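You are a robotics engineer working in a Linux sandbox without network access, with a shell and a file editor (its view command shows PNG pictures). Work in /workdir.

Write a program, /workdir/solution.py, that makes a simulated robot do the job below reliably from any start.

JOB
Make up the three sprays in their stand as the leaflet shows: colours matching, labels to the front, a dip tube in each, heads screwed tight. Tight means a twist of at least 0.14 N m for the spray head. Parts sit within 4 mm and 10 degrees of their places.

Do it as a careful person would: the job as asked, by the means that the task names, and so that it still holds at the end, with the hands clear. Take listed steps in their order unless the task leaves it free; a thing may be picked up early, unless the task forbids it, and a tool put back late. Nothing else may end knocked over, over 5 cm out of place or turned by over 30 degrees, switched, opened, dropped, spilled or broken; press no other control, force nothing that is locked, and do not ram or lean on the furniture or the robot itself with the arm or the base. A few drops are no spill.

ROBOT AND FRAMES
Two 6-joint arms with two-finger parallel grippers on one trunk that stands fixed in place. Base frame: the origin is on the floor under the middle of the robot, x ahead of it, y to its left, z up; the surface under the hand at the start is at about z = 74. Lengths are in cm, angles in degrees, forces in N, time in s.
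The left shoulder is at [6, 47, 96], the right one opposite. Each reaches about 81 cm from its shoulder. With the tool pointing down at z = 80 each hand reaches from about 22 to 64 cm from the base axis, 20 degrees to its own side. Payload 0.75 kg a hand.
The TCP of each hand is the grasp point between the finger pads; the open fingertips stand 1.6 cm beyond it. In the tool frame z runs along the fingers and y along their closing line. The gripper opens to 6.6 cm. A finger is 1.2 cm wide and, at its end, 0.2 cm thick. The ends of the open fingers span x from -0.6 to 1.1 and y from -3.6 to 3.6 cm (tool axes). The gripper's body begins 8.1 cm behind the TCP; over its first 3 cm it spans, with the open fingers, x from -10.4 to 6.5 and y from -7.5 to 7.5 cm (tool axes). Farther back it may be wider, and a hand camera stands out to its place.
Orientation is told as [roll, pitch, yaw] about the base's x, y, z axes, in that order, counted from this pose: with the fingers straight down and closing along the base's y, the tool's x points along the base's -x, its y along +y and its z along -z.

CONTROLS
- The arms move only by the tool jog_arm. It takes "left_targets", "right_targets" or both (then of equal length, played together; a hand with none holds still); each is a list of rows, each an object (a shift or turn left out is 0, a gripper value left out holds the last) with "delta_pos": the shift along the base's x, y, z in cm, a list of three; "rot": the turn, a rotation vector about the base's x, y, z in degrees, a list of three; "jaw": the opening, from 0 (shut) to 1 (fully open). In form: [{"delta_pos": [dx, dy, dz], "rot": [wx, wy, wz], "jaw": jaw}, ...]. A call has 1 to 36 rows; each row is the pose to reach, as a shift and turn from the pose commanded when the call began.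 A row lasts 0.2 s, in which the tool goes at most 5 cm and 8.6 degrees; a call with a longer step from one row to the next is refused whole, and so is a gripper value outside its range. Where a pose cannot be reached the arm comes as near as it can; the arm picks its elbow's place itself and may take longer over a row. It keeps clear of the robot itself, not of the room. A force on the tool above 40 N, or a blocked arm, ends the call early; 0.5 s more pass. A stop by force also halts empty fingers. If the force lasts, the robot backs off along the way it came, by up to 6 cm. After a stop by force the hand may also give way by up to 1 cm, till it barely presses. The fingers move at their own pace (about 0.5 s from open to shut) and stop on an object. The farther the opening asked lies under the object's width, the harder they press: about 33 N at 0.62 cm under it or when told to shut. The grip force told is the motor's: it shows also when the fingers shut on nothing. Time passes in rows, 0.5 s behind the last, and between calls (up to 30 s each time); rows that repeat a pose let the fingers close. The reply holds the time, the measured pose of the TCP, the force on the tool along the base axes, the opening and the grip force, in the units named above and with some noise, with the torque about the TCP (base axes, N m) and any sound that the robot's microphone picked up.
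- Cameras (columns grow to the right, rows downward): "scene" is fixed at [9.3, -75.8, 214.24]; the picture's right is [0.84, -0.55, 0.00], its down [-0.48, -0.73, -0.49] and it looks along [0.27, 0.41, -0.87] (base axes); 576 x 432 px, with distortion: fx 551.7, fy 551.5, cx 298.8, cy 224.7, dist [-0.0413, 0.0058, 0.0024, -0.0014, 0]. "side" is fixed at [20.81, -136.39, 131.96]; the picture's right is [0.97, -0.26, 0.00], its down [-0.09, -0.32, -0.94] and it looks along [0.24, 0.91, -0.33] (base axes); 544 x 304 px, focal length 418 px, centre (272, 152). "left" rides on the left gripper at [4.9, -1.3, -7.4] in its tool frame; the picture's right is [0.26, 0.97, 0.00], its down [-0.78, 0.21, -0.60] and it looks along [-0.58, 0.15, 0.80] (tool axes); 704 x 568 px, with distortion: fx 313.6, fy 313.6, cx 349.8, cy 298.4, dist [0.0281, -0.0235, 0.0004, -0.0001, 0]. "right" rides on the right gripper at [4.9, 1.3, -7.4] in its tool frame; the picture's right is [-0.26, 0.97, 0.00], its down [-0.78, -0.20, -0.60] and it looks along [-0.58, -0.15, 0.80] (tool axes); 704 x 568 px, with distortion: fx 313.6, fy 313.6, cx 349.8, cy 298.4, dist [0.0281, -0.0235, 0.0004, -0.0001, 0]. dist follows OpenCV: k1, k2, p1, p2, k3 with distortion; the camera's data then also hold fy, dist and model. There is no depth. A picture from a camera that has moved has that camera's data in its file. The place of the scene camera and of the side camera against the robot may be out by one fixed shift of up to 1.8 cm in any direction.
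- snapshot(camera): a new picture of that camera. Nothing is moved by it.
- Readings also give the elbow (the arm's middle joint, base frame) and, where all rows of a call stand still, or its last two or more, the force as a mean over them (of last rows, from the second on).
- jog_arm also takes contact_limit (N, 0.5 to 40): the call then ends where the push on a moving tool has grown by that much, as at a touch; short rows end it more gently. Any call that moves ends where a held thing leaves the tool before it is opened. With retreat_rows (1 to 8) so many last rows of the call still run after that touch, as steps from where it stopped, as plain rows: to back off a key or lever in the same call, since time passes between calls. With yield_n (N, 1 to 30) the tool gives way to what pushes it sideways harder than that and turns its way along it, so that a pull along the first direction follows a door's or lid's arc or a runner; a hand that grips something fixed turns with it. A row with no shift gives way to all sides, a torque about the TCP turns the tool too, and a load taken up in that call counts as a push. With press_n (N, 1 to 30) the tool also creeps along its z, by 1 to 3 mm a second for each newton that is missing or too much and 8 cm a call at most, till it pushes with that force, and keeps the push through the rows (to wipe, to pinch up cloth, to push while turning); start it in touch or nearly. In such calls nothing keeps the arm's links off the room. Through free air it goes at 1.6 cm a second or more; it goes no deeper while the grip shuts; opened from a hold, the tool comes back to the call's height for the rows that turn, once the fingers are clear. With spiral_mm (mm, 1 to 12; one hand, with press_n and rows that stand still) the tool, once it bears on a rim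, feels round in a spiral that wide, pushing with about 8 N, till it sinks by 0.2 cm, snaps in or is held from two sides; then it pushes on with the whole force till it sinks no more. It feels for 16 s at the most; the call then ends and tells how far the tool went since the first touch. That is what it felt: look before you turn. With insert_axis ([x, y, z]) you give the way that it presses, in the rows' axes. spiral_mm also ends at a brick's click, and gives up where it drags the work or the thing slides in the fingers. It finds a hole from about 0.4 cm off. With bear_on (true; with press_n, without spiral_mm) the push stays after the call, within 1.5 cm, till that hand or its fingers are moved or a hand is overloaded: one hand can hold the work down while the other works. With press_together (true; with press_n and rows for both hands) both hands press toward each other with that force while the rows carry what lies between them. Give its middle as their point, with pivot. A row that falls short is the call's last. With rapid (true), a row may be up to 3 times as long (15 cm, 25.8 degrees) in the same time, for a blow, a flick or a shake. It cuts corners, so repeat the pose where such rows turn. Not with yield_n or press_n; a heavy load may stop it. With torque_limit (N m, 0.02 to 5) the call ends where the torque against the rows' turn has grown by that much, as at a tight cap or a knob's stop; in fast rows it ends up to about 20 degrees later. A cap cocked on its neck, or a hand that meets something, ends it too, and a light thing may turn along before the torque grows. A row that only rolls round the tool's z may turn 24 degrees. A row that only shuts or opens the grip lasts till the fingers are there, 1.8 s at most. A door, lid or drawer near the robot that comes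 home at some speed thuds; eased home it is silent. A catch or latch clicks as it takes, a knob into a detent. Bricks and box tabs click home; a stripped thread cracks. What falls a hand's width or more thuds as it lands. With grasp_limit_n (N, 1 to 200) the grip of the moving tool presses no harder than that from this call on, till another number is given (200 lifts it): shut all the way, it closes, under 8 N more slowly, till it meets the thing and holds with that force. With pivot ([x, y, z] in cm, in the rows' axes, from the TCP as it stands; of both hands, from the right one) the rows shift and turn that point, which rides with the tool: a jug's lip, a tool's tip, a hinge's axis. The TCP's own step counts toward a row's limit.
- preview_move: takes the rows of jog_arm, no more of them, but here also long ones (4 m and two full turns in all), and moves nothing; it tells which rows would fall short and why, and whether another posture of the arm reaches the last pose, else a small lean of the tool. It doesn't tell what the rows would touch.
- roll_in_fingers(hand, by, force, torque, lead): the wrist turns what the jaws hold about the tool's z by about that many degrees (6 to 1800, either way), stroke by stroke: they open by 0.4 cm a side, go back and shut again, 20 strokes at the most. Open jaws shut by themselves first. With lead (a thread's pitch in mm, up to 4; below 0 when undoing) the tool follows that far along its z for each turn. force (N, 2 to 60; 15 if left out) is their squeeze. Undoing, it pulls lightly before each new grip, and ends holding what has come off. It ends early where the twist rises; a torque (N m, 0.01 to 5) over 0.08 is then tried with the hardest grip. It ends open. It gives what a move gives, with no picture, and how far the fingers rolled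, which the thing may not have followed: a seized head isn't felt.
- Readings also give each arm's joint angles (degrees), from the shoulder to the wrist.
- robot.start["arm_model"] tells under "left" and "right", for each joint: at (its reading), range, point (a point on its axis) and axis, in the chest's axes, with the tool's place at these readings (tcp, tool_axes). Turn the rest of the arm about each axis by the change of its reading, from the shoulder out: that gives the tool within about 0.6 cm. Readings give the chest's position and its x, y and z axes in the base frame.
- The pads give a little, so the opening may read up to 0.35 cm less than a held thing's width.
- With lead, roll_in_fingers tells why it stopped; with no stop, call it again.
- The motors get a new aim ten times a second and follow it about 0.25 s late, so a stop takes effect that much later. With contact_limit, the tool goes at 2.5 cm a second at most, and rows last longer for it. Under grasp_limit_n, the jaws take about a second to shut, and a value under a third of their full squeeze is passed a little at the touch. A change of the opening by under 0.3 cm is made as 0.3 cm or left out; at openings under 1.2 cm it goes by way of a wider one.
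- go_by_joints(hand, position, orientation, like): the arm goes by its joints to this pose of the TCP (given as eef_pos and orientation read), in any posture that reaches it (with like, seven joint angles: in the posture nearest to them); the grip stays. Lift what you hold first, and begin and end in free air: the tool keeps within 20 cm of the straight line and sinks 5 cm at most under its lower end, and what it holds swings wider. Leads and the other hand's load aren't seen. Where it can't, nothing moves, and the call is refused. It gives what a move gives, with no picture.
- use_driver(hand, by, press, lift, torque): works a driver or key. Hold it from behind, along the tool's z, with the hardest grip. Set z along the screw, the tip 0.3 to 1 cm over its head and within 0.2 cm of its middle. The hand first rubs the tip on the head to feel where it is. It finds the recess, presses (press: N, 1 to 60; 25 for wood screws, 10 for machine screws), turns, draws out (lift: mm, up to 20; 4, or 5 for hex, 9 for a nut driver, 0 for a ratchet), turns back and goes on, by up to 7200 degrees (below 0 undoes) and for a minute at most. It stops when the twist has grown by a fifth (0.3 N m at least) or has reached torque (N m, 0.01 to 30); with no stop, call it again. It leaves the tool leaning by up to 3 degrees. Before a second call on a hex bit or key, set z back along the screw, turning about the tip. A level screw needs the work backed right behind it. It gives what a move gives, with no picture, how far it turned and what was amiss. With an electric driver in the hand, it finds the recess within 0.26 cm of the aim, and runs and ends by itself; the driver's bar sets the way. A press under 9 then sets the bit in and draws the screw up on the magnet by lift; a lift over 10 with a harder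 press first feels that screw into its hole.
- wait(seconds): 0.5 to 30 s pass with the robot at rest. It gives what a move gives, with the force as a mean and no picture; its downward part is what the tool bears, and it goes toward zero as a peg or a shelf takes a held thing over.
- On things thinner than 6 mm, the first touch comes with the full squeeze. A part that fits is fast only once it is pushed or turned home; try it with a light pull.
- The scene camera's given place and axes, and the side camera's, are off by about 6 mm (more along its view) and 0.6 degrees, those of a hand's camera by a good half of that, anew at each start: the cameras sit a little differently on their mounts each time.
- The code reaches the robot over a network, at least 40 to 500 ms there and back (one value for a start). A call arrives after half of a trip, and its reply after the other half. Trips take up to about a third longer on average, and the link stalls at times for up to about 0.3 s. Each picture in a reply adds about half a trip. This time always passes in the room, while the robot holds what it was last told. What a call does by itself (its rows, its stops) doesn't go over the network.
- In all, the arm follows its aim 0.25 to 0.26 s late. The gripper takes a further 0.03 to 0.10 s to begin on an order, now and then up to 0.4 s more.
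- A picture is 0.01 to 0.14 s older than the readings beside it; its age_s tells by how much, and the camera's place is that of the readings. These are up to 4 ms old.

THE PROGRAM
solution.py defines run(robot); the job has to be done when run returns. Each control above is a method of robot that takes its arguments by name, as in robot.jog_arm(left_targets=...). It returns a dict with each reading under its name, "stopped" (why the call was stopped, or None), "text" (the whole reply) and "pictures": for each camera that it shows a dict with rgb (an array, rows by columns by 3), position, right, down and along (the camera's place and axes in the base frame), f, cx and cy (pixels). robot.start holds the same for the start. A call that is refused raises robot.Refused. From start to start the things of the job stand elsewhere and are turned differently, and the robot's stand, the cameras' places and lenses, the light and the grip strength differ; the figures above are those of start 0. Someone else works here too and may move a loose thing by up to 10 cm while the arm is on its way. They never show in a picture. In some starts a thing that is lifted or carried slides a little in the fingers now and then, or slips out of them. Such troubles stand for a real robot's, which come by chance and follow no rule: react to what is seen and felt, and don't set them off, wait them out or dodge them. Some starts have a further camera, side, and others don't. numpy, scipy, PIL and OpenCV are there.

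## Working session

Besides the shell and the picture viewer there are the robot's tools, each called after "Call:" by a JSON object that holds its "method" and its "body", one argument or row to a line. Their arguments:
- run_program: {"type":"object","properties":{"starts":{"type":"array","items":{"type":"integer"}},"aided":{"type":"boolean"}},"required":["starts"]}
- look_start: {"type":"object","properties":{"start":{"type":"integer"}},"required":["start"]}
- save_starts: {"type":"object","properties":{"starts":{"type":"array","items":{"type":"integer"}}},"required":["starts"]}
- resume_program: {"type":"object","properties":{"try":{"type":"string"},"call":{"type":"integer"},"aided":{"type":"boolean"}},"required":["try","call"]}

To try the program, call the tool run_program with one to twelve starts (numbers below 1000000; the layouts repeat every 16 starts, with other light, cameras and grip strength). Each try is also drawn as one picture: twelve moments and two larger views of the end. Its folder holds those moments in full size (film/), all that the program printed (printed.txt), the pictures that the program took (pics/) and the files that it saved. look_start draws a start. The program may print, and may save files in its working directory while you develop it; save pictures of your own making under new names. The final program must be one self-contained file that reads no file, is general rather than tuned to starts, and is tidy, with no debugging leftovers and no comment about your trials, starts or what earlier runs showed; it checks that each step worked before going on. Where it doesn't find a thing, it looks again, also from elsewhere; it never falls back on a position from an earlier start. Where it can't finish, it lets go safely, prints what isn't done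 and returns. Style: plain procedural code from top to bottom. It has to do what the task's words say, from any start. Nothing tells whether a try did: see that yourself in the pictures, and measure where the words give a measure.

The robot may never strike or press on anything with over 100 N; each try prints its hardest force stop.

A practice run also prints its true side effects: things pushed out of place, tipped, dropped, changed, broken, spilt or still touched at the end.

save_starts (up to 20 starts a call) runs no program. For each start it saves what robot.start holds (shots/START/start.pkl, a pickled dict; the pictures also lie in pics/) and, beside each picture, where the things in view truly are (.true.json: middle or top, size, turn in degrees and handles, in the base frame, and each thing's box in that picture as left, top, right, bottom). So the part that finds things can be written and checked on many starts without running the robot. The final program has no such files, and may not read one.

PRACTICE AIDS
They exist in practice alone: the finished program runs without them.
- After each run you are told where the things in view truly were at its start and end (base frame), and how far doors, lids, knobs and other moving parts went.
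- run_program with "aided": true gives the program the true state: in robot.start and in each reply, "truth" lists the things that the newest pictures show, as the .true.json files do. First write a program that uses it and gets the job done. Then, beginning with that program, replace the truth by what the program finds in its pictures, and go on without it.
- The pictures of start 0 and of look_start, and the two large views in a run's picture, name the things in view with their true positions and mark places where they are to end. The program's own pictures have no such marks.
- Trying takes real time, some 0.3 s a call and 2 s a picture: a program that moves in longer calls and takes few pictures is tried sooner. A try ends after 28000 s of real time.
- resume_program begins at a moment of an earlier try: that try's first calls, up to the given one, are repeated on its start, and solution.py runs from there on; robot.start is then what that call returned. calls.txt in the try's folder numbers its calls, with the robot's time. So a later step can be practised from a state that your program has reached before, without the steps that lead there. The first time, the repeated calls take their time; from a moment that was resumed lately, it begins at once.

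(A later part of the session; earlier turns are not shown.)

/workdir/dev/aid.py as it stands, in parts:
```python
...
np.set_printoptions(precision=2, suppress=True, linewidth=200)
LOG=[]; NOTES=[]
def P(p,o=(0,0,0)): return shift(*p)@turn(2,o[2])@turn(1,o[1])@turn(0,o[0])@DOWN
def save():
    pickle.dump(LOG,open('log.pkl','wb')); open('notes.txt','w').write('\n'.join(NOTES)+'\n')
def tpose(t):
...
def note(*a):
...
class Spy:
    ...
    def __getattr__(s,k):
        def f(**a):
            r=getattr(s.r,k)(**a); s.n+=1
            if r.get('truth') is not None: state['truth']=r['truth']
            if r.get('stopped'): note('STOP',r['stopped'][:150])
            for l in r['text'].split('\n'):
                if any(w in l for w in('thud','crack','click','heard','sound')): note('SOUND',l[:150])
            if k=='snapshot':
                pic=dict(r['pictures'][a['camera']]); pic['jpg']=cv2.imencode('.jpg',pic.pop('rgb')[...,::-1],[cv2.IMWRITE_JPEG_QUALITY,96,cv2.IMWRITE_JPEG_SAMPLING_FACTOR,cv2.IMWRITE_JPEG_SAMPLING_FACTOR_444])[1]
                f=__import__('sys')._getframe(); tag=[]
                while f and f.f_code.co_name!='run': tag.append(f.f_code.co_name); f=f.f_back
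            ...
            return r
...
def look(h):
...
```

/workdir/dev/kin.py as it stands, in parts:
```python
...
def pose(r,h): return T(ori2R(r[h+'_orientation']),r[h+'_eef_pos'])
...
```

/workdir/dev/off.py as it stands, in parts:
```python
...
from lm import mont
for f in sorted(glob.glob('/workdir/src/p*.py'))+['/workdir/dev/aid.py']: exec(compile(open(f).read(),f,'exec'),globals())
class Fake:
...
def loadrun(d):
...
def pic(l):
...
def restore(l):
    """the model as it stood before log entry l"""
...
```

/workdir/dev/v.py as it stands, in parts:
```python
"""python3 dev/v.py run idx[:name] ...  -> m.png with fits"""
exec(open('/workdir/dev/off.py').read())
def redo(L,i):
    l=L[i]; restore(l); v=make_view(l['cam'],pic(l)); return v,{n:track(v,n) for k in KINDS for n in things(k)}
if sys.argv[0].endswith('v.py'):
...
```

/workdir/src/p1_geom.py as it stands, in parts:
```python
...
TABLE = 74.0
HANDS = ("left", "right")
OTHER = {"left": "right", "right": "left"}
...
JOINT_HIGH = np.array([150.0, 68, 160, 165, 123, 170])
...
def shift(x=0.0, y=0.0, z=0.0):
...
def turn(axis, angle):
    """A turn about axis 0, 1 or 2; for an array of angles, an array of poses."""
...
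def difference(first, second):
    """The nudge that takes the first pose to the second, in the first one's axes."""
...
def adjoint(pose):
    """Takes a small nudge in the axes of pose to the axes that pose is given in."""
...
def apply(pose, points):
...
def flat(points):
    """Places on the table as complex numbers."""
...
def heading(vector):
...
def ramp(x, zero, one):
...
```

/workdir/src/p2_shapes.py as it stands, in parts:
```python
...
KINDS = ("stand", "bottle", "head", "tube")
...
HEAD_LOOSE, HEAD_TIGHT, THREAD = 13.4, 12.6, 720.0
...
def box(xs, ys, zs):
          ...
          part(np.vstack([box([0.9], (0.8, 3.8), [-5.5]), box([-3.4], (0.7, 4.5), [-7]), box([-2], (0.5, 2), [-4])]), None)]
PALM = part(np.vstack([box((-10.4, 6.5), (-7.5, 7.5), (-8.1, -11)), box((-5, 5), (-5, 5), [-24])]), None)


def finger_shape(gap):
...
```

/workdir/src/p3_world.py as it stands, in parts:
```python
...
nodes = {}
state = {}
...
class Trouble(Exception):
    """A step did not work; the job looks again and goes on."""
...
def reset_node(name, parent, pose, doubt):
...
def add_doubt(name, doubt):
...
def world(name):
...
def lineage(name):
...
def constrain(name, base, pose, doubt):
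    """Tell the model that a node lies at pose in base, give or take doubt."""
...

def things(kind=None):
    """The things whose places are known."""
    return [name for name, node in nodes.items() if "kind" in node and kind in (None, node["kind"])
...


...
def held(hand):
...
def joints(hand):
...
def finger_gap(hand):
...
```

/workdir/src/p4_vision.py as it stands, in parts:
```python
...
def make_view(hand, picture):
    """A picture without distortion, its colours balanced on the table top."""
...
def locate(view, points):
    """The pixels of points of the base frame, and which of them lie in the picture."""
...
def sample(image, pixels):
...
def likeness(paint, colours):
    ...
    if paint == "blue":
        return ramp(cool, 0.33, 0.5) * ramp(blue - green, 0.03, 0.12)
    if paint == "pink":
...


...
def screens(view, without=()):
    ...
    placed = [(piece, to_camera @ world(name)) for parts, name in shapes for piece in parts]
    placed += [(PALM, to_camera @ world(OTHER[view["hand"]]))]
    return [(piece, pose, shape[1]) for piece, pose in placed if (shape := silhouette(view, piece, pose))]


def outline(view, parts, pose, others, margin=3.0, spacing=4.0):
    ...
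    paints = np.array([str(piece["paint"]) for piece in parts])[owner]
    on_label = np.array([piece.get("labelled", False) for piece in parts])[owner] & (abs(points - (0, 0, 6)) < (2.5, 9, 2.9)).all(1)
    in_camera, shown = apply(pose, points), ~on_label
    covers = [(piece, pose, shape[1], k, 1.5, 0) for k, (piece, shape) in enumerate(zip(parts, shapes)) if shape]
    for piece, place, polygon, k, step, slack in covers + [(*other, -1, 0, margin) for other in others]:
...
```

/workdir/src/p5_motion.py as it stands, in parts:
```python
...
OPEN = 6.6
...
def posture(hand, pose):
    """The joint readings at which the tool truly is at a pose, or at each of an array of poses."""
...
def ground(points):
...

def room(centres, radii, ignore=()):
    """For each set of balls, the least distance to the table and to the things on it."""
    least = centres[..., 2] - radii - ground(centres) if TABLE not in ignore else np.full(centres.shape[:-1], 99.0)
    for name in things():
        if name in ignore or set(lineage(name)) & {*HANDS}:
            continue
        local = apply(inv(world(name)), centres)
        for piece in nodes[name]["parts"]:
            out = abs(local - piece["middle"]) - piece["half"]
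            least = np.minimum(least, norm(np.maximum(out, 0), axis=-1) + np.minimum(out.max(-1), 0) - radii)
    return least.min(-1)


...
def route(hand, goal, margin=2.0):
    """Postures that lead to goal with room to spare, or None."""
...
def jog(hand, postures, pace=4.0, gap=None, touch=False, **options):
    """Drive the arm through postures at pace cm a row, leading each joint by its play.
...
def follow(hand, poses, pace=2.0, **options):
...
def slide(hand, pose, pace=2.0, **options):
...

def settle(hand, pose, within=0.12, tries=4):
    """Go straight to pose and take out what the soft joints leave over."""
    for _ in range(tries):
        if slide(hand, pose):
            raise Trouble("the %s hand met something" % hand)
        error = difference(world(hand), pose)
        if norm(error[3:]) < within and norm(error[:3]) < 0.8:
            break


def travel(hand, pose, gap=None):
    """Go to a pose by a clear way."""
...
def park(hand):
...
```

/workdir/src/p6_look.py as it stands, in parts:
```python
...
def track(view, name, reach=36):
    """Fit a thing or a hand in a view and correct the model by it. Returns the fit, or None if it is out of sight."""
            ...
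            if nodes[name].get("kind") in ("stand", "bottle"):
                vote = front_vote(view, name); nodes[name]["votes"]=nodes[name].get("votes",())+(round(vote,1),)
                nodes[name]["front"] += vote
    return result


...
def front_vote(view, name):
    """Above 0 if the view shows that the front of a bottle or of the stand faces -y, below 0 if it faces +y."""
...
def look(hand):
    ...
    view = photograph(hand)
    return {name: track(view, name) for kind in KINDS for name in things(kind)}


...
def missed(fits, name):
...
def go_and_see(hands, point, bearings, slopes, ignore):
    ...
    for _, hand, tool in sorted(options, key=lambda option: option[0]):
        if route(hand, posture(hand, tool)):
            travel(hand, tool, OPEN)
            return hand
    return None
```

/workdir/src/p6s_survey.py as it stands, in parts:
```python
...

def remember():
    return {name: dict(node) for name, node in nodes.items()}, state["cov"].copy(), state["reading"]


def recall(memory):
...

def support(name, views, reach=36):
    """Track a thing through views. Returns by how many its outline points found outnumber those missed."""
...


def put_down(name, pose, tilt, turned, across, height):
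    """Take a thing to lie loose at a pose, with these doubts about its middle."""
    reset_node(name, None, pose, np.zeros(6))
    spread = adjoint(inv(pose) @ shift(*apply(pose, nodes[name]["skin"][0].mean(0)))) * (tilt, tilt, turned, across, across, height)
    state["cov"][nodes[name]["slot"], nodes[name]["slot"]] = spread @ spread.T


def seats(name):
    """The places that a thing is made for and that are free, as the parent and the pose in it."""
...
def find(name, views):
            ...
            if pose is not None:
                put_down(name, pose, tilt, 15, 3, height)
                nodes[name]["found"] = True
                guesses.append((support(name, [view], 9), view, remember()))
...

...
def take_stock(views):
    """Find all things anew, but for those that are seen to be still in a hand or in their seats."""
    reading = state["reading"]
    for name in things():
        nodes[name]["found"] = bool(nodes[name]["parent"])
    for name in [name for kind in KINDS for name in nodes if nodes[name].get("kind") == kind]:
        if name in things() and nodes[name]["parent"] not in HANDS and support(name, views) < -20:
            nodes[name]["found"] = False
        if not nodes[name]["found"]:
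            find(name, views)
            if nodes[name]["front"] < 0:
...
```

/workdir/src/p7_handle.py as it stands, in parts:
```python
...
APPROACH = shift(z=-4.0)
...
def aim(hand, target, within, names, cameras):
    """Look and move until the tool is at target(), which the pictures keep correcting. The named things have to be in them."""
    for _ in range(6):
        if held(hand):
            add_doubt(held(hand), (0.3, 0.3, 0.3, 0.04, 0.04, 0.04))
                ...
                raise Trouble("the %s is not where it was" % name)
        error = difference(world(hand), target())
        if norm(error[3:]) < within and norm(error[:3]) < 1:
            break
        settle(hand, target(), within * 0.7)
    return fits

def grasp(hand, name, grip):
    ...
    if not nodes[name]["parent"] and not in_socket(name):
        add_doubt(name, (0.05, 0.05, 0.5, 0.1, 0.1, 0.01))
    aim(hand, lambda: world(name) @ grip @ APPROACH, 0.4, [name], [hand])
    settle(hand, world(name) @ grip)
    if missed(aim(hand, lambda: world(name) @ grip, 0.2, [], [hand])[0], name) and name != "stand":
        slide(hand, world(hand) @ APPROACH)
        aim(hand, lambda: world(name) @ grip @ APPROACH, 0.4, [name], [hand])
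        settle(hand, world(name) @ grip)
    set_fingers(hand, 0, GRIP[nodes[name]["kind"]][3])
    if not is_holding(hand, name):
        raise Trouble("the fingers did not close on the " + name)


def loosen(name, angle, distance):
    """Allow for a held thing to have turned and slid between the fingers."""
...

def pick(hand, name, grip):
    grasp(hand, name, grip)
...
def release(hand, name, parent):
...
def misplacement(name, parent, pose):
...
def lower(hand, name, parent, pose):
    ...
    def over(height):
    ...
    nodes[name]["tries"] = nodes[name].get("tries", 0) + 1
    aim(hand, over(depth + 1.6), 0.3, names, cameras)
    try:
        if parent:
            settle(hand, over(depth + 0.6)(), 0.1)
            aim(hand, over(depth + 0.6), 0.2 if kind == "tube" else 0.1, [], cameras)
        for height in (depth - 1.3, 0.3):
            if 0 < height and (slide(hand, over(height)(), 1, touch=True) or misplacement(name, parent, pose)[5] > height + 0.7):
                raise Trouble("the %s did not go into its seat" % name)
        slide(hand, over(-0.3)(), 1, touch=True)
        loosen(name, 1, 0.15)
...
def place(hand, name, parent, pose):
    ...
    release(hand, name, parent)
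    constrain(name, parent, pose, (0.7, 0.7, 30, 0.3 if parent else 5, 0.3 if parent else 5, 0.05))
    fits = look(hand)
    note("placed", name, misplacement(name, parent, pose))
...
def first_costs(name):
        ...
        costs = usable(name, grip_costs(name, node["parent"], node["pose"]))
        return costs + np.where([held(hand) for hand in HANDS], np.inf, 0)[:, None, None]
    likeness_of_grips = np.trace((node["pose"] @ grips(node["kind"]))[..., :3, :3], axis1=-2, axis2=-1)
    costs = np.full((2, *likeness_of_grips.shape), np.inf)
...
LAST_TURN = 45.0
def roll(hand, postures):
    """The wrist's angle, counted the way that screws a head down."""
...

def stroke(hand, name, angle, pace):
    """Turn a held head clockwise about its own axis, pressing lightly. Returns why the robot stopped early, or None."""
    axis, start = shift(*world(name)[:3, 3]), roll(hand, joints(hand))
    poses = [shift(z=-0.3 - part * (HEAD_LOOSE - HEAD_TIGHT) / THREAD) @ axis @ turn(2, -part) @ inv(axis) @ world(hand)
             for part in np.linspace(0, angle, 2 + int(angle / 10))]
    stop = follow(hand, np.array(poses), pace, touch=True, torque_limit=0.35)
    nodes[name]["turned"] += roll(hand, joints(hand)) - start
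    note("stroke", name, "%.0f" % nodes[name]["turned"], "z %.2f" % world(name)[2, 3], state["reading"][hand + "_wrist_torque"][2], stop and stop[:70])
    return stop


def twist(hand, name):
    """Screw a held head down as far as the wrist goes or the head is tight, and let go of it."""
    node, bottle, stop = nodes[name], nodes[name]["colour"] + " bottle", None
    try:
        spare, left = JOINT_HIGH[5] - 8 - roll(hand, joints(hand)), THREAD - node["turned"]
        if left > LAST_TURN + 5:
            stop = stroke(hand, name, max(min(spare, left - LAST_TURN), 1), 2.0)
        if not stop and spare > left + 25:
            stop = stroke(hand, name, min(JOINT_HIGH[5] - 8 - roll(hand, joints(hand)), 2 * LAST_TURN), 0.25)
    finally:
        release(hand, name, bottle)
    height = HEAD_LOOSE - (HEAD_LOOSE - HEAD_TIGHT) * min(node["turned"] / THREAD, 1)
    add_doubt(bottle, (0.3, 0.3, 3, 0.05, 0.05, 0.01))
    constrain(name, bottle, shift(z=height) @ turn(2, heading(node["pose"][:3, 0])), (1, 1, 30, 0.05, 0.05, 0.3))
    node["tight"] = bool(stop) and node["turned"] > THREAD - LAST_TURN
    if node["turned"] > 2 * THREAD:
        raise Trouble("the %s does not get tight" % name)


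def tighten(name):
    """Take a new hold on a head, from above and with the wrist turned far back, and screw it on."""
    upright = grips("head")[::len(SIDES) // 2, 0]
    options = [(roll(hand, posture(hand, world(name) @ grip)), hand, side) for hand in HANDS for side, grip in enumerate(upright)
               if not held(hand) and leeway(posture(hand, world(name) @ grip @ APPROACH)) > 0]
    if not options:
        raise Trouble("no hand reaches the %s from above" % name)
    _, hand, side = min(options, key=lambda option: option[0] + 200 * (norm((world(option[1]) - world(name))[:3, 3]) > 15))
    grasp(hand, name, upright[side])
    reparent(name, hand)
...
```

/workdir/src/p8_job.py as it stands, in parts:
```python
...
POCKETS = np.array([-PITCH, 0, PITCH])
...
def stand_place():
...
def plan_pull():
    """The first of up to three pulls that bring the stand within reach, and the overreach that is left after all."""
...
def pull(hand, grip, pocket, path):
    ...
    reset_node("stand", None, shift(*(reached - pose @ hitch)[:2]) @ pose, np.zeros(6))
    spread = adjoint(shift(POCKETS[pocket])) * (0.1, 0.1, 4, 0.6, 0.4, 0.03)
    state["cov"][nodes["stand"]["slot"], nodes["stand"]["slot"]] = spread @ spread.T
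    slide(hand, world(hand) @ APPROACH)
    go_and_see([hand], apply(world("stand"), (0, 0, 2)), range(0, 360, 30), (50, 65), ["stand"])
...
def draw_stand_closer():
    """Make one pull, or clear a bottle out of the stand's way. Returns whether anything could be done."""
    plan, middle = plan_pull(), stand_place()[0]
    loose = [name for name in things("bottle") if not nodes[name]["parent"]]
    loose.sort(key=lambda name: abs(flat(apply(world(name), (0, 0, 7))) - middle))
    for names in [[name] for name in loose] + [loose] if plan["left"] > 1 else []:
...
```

View /workdir/m.png

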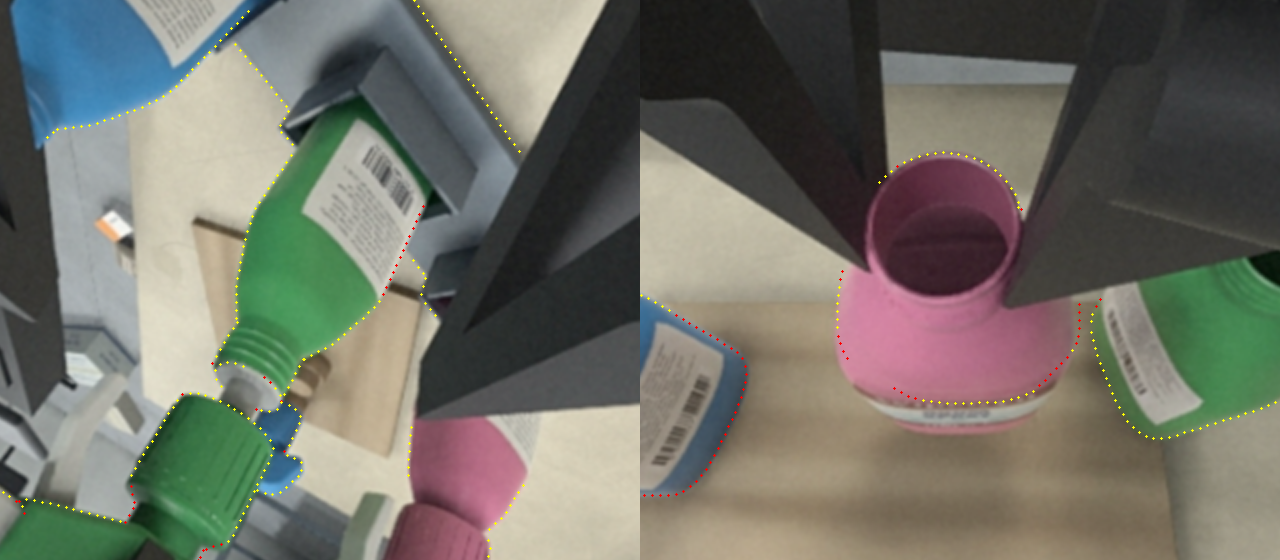

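```bash
cd /workdir; cp -r src src_w4; python3 - <<'E'
import re
def sub(f,a,b,n=1):
    s=open(f).read(); assert s.count(a)>=1,(f,a); open(f,'w').write(s.replace(a,b) if n==0 else s.replace(a,b,n))
f='src/p2_shapes.py'
sub(f,'''box((-5, 5), (-5, 5), [-24])]), None)
''','''box((-5, 5), (-5, 5), [-24])]), None)
DECK = part(box(np.linspace(-15, 18, 8), np.linspace(-62, 62, 32), (78, 83.5)), None)
''')
f='src/p4_vision.py'
sub(f,'''world(OTHER[view["hand"]]))]''','''world(OTHER[view["hand"]])), (DECK, to_camera)]''')
sub(f,'''    on_label = np.array([piece.get("labelled", False) for piece in parts])[owner] & (abs(points - (0, 0, 6)) < (2.5, 9, 2.9)).all(1)
    in_camera, shown = apply(pose, points), ~on_label
''','''    in_camera = apply(pose, points)
    # A bottle's wall doesn't show its paint where the label is, nor where it is seen at a grazing angle.
    on_label = (abs(points - (0, 0, 6)) < (2.5, 9, 2.9)).all(1)
    grazed = (points[:, 2] < 8.5) & (abs(in_camera @ pose[:3, 2]) > 0.97 * norm(in_camera, axis=1))
    shown = ~(np.array([piece.get("labelled", False) for piece in parts])[owner] & (on_label | grazed))
''')
sub(f,'''        return ramp(cool, 0.33, 0.5) * ramp(blue''','''        return ramp(cool + 0.1 * ramp(colours[..., 2], 130, 170), 0.33, 0.5) * ramp(blue''')
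f='src/p5_motion.py'
sub(f,'''def room(centres, radii, ignore=()):
    """For each set of balls, the least distance to the table and to the things on it."""
    least = centres[..., 2] - radii - ground(centres) if TABLE not in ignore else np.full(centres.shape[:-1], 99.0)
    for name in things():
        if name in ignore or set(lineage(name)) & {*HANDS}:
            continue
        local = apply(inv(world(name)), centres)
        for piece in nodes[name]["parts"]:
            out = abs(local - piece["middle"]) - piece["half"]
            least = np.minimum(least, norm(np.maximum(out, 0), axis=-1) + np.minimum(out.max(-1), 0) - radii)
    return least.min(-1)
''','''def box_distance(piece, points):
    out = abs(points - piece["middle"]) - piece["half"]
    return norm(np.maximum(out, 0), axis=-1) + np.minimum(out.max(-1), 0)


def room(centres, radii, ignore=()):
    """For each set of balls, the least distance to the robot's deck, to the table and to the things on it."""
    least = box_distance(DECK, centres) - 2
    if TABLE not in ignore:
        least = np.minimum(least, centres[..., 2] - ground(centres))
    for name in things():
        if name not in ignore and not set(lineage(name)) & {*HANDS}:
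            local = apply(inv(world(name)), centres)
            least = np.min([least] + [box_distance(piece, local) for piece in nodes[name]["parts"]], 0)
    return (least - radii).min(-1)
''')
sub(f,'''def settle(hand, pose, within=0.12, tries=4):
    """Go straight to pose and take out what the soft joints leave over."""
    for _ in range(tries):
        if slide(hand, pose):
            raise Trouble("the %s hand met something" % hand)
        error = difference(world(hand), pose)
        if norm(error[3:]) < within and norm(error[:3]) < 0.8:
            break
''','''def is_at(hand, pose, within):
    """Whether the tool is near a pose; the height of a held thing matters less than its place."""
    error = (pose - world(hand))[:3, 3] * (1, 1, 0.4 if held(hand) else 1)
    return norm(error) < within and norm(difference(world(hand), pose)[:3]) < 0.6 + 3 * within


def settle(hand, pose, within=0.15):
    """Go straight to pose and take out what the soft joints leave over."""
    for _ in range(3):
        if slide(hand, pose):
            raise Trouble("the %s hand met something" % hand)
        if is_at(hand, pose, within):
            break
''')
f='src/p6_look.py'
sub(f,'''                vote = front_vote(view, name); nodes[name]["votes"]=nodes[name].get("votes",())+(round(vote,1),)
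                nodes[name]["front"] += vote
    return result
''','''                nodes[name]["front"] += front_vote(view, name)
    return result


def unsettle(name, frame, doubt):
    """Allow for a thing to have moved, by a doubt that is given in the axes of frame."""
    spread = adjoint(inv(world(name)) @ frame) * doubt
    state["cov"][nodes[name]["slot"], nodes[name]["slot"]] += spread @ spread.T


def middle(name):
    return apply(world(name), nodes[name]["skin"][0].mean(0))


def loosen(name, angle, distance):
    """Allow for a thing to have turned and slid in the ways that its place lets it."""
    parent = nodes[name]["parent"]
    if parent in HANDS:
        unsettle(name, world(parent), (angle / 3, angle, angle / 2, distance, distance / 2, distance))
    elif parent:
        add_doubt(name, (0.3, 0.3, angle * (1.5 if nodes[name]["kind"] == "head" else 0.3), 0.05, 0.05, 0.05))
    else:
        unsettle(name, shift(*middle(name)), (angle / 30, angle / 30, angle, distance, distance, 0.01))


def follow_up(view, name):
    """Track a thing; if it is not where it was expected, search a little farther."""
    result = track(view, name)
    if result and not result["sound"]:
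        memory = remember()
        loosen(name, 10, 1)
        wider = track(view, name)
        if wider and wider["sound"] and wider["good"] > 25 and wider["share"] > max(0.7, result["share"] + 0.2):
            return wider
        recall(memory)
    return result
''')
sub(f,'''    return {name: track(view, name) for kind in KINDS for name in things(kind)}''','''    return {name: follow_up(view, name) for kind in KINDS for name in things(kind)}''')
sub(f,'''        if route(hand, posture(hand, tool)):
            travel(hand, tool, OPEN)
            return hand
''','''        postures = route(hand, posture(hand, tool))
        if postures and not jog(hand, postures, gap=OPEN):
            return hand
''')
# remember/recall belong to the world model
s=open('src/p6s_survey.py').read(); a=s.index('def remember():'); b=s.index('def support(')
blk=s[a:b]; open('src/p6s_survey.py','w').write(s[:a]+s[b:]); sub('src/p3_world.py','def things(kind=None):',blk+'def things(kind=None):')
f='src/p6s_survey.py'
sub(f,'''def put_down(name, pose, tilt, turned, across, height):
    """Take a thing to lie loose at a pose, with these doubts about its middle."""
    reset_node(name, None, pose, np.zeros(6))
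    spread = adjoint(inv(pose) @ shift(*apply(pose, nodes[name]["skin"][0].mean(0)))) * (tilt, tilt, turned, across, across, height)
    state["cov"][nodes[name]["slot"], nodes[name]["slot"]] = spread @ spread.T


''','')
sub(f,'''                put_down(name, pose, tilt, 15, 3, height)
''','''                reset_node(name, None, pose, np.zeros(6))
                unsettle(name, shift(*middle(name)), (tilt, tilt, 15, 3, 3, height))
''')
sub(f,'''    """Find all things anew, but for those that are seen to be still in a hand or in their seats."""
    reading = state["reading"]
    for name in things():
        nodes[name]["found"] = bool(nodes[name]["parent"])
    for name in [name for kind in KINDS for name in nodes if nodes[name].get("kind") == kind]:
        if name in things() and nodes[name]["parent"] not in HANDS and support(name, views) < -20:
            nodes[name]["found"] = False
        if not nodes[name]["found"]:
''','''    """Find the things that are not known, or that the views show to be no longer where they were."""
    reading, names = state["reading"], [name for kind in KINDS for name in nodes if nodes[name].get("kind") == kind]
    for name in names:
        if name in things() and nodes[name]["parent"] not in HANDS:
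            memory = remember()
            loosen(name, 2, 0.3)
            if support(name, views) < (-30 if nodes[name]["parent"] else -5):
                recall(memory)
                nodes[name]["found"] = False
    for name in names:
        if not nodes[name]["found"]:
''')
f='src/p7_handle.py'
s=open(f).read(); a=s.index('def loosen('); b=s.index('def pick('); open(f,'w').write(s[:a]+s[b:])
sub(f,'''    for _ in range(6):
        if held(hand):''','''    for _ in range(4):
        if held(hand):''')
sub(f,'''        error = difference(world(hand), target())
        if norm(error[3:]) < within and norm(error[:3]) < 1:
            break
        settle(hand, target(), within * 0.7)
''','''        if is_at(hand, target(), within):
            break
        settle(hand, target(), within * 0.7)
''')
sub(f,'''        add_doubt(name, (0.05, 0.05, 0.5, 0.1, 0.1, 0.01))
    aim(hand, lambda: world(name) @ grip @ APPROACH, 0.4, [name], [hand])
    settle(hand, world(name) @ grip)
    if missed(aim(hand, lambda: world(name) @ grip, 0.2, [], [hand])[0], name) and name != "stand":
        slide(hand, world(hand) @ APPROACH)
        aim(hand, lambda: world(name) @ grip @ APPROACH, 0.4, [name], [hand])
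        settle(hand, world(name) @ grip)
''','''        loosen(name, 0.5, 0.1)
    near = 0.18 if nodes[name]["kind"] == "tube" else 0.28
    aim(hand, lambda: world(name) @ grip @ APPROACH, 0.7, [name], [hand])
    settle(hand, world(name) @ grip, 0.7 * near)
    if missed(aim(hand, lambda: world(name) @ grip, near, [], [hand])[0], name) and name != "stand":
        slide(hand, world(hand) @ APPROACH)
        aim(hand, lambda: world(name) @ grip @ APPROACH, 0.4, [name], [hand])
        settle(hand, world(name) @ grip, 0.7 * near)
''')
sub(f,'''        raise Trouble("the fingers did not close on the " + name)''','''        note("gap", finger_gap(hand), difference(world(name) @ grip, world(hand)))
        raise Trouble("the fingers did not close on the " + name)''')
sub(f,'''    aim(hand, over(depth + 1.6), 0.3, names, cameras)
''','''    aim(hand, over(depth + 1.6), 0.5, names, cameras)
''')
sub(f,'''            settle(hand, over(depth + 0.6)(), 0.1)
            aim(hand, over(depth + 0.6), 0.2 if kind == "tube" else 0.1, [], cameras)
''','''            near = 0.3 if kind == "tube" else 0.16
            settle(hand, over(depth + 0.6)(), 0.7 * near)
            aim(hand, over(depth + 0.6), near, [], cameras)
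''')
sub(f,'''slide(hand, over(-0.3)(), 1, touch=True)''','''slide(hand, over(-0.7 if kind == "bottle" else -0.3)(), 1, touch=True)''')
sub(f,'''    constrain(name, parent, pose, (0.7, 0.7, 30, 0.3 if parent else 5, 0.3 if parent else 5, 0.05))
''','''    add_doubt(name, (2, 2, 0, 0.3, 0.3, 0.3))
    constrain(name, parent, pose, (0.5, 0.5, 30, 0.2 if parent else 5, 0.2 if parent else 5, 0.05))
''')
sub(f,'''        return costs + np.where([held(hand) for hand in HANDS], np.inf, 0)[:, None, None]
''','''        return costs + state["chance"].uniform(0, min(state["surveys"] - 1, 3), costs.shape)
''')
a=open(f).read(); i=a.index('def stroke('); j=a.index('def tighten(')
open(f,'w').write(a[:i]+'''def stroke(hand, name, angle, pace):
    """Turn a held head clockwise about its own axis, pressing lightly. Returns whether it resists."""
    axis, start = shift(*world(name)[:3, 3]), roll(hand, joints(hand))
    poses = [shift(z=-0.3 - part * (HEAD_LOOSE - HEAD_TIGHT) / THREAD) @ axis @ turn(2, -part) @ inv(axis) @ world(hand)
             for part in np.linspace(0, angle, 2 + int(angle / 10))]
    stop = follow(hand, np.array(poses), pace, touch=True, torque_limit=0.3)
    nodes[name]["turned"] += roll(hand, joints(hand)) - start
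    note("stroke", name, "%.0f" % nodes[name]["turned"], "z %.2f" % world(name)[2, 3], state["reading"][hand + "_wrist_torque"][2], stop and stop[:70])
    return "torque" in (stop or "") or state["reading"][hand + "_wrist_torque"][2] > 0.3


def twist(hand, name):
    """Screw a held head down as far as the wrist goes or the head is tight, and let go of it."""
    node, bottle, resists = nodes[name], nodes[name]["colour"] + " bottle", False
    try:
        park(OTHER[hand])
        spare, left = JOINT_HIGH[5] - 8 - roll(hand, joints(hand)), THREAD - node["turned"]
        if left > LAST_TURN + 5:
            resists = stroke(hand, name, max(min(spare, left - LAST_TURN), 1), 2.0)
        if not resists and spare > left + 35:
            resists = stroke(hand, name, min(JOINT_HIGH[5] - 8 - roll(hand, joints(hand)), 2 * LAST_TURN), 0.3)
    finally:
        release(hand, name, bottle)
    node["tight"] = resists and node["turned"] > THREAD - LAST_TURN
    if resists:
        # Against a resisting head, the wrist's reading runs ahead of it.
        node["pose"] = node["pose"] @ turn(2, 15)
        add_doubt(name, (0, 0, 10, 0, 0, 0))
    height = HEAD_LOOSE - (HEAD_LOOSE - HEAD_TIGHT) * min(node["turned"] / THREAD, 1)
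    add_doubt(bottle, (0.3, 0.3, 3, 0.05, 0.05, 0.01))
    constrain(name, bottle, shift(z=height) @ turn(2, heading(node["pose"][:3, 0])), (1, 1, 30, 0.05, 0.05, 0.3))
    if resists:
        look(hand)
        note("placed", name, misplacement(name, "stand", seats(bottle)[0][1] @ shift(z=HEAD_TIGHT)))
    if node["turned"] > 2 * THREAD:
        raise Trouble("the %s does not get tight" % name)


'''+a[j:])
f='src/p8_job.py'
sub(f,'''    spread = adjoint(shift(POCKETS[pocket])) * (0.1, 0.1, 4, 0.6, 0.4, 0.03)
    state["cov"][nodes["stand"]["slot"], nodes["stand"]["slot"]] = spread @ spread.T
''','''    unsettle("stand", world("stand") @ shift(POCKETS[pocket]), (0.1, 0.1, 4, 0.6, 0.4, 0.03))
''')
sub(f,'plan, middle = plan_pull(), stand_place()[0]','plan = plan_pull()')
sub(f,'abs(flat(apply(world(name), (0, 0, 7))) - middle))','abs(flat(middle(name)) - stand_place()[0]))')
f='dev/aid.py'
sub(f,'''            if r.get('stopped'): note(''','''            CALLS.append((s.n,k,{q:(v if not q.endswith('targets') else (len(v),v[-1])) for q,v in a.items()},{q:v for q,v in r.items() if q not in('pictures','text','truth')}))
            if 'out of reach' in r['text']: note('REACH',[l[:400] for l in r['text'].split('\\n') if 'out of reach' in l])
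            if r.get('stopped'): note(''')
sub(f,'LOG=[]; NOTES=[]','LOG=[]; NOTES=[]; CALLS=[]')
sub(f,"pickle.dump(LOG,open('log.pkl','wb'));","pickle.dump(LOG,open('log.pkl','wb')); pickle.dump(CALLS,open('calls.pkl','wb'));")
sub('dev/v.py','{n:track(v,n) for','{n:follow_up(v,n) for')
E
cat > dev/cmp.py <<'E'
"""refit the logged pictures with the present code; compare with the logged shares"""
exec(open('/workdir/dev/v.py').read())
import collections
D=collections.defaultdict(list)
for r in sys.argv[1:]:
    L=loadrun(r)
    for i,l in enumerate(L[:-1]):
        if 'fits' not in l or i%2: continue
        v,F=redo(L,i)
        for n,o in l['fits'].items():
            f=F.get(n); key=n if 'tube' not in n else 'tube'
            key+=' held' if nodes[n]['parent']==l['cam'] else ''
            if f: D[key].append((o[0],o[1],f['count'],f['share']))
            if f and o[1]>.6 and f['share']<.55 and f['missed']>15: print('worse',r,i,n,o,f['count'],round(f['share'],2))
for k in sorted(D): a=np.array(D[k]); print('%-20s'%k,len(a),a.mean(0),'unsound',(a[:,1]<.55).sum(),(a[:,3]<.55).sum())
E
python3 dev/cmp.py 016_start44 016_start46
```

```text
worse 016_start46 140 stand (44, 0.68, 0.5) 44 0.5
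blue bottle          57 [52.88  0.77 48.05  0.82] unsound 5 4
blue bottle held     6 [81.83  0.71 58.5   0.82] unsound 1 0
blue head            42 [64.05  0.87 64.07  0.88] unsound 0 0
blue head held       5 [161.4    0.74 161.2    0.74] unsound 0 0
green bottle         72 [48.82  0.91 46.92  0.92] unsound 0 0
green bottle held    7 [81.29  0.87 63.29  0.83] unsound 0 0
green head           62 [87.61  0.82 89.05  0.88] unsound 9 3
green head held      1 [153.     0.81 154.     0.8 ] unsound 0 0
pink bottle          45 [41.04  0.9  35.04  0.93] unsound 1 1
pink bottle held     13 [73.46  0.79 48.31  0.83] unsound 1 0
pink head            48 [65.92  0.67 67.56  0.83] unsound 21 8
pink head held       8 [150.88   0.77 150.5    0.78] unsound 0 0
stand                115 [161.77   0.81 161.54   0.81] unsound 4 6
tube                 59 [48.68  0.85 48.66  0.84] unsound 3 3
tube held            15 [52.53  0.92 52.47  0.92] unsound 0 0
```

```bash
cd /workdir; cat > dev/_t.py <<'E'
exec(open('/workdir/dev/off.py').read())
best=[]
for r in ('016_start45','016_start46','016_start47'):
    L=loadrun(r)
    for i,l in enumerate(L[:-1]):
        for n,f in l.get('fits',{}).items():
            if 'head' in n and f[1]>.7:
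                restore(l); e=apply(inv(world(n)),world(l['cam']+' camera')[:3,3])-(-2,0,3)
                best.append((abs(e[1])/norm(e)-norm(e)/150,r,i,n))
ims=[]; used=set()
for s,r,i,n in sorted(best)[::-1]:
    if (r,n) in used: continue
    used.add((r,n)); L=loadrun(r); l=L[i]; restore(l); v=make_view(l['cam'],pic(l)); track(v,n)
    xs,zs=np.meshgrid(np.arange(-6,4.5,1/50),np.arange(7.5,-1.5,-1/50))
    px,_=locate(v,apply(world(n),np.c_[xs.ravel(),0*xs.ravel(),zs.ravel()]))
    im=np.clip(sample(v['image'],px),0,255).reshape(*xs.shape,3).astype(np.uint8).copy()
    for x in range(-6,5): im[::4,min(int((x+6)*50),524)]=(255,255,0)
    for z in range(-1,8): im[int((7.5-z)*50),::4]=(255,255,0)
    ims.append(im); print(s,r,i,n)
    if len(ims)==4: break
cv2.imwrite('/workdir/m.png',np.vstack([np.hstack(ims[:2]),np.hstack(ims[2:])])[...,::-1])
E
python3 dev/_t.py
```

```text
0.8515348869266697 016_start46 166 pink head
0.7955661445988866 016_start45 166 green head
0.7864443953752449 016_start46 172 green head
0.7287254506522374 016_start45 160 blue head
```

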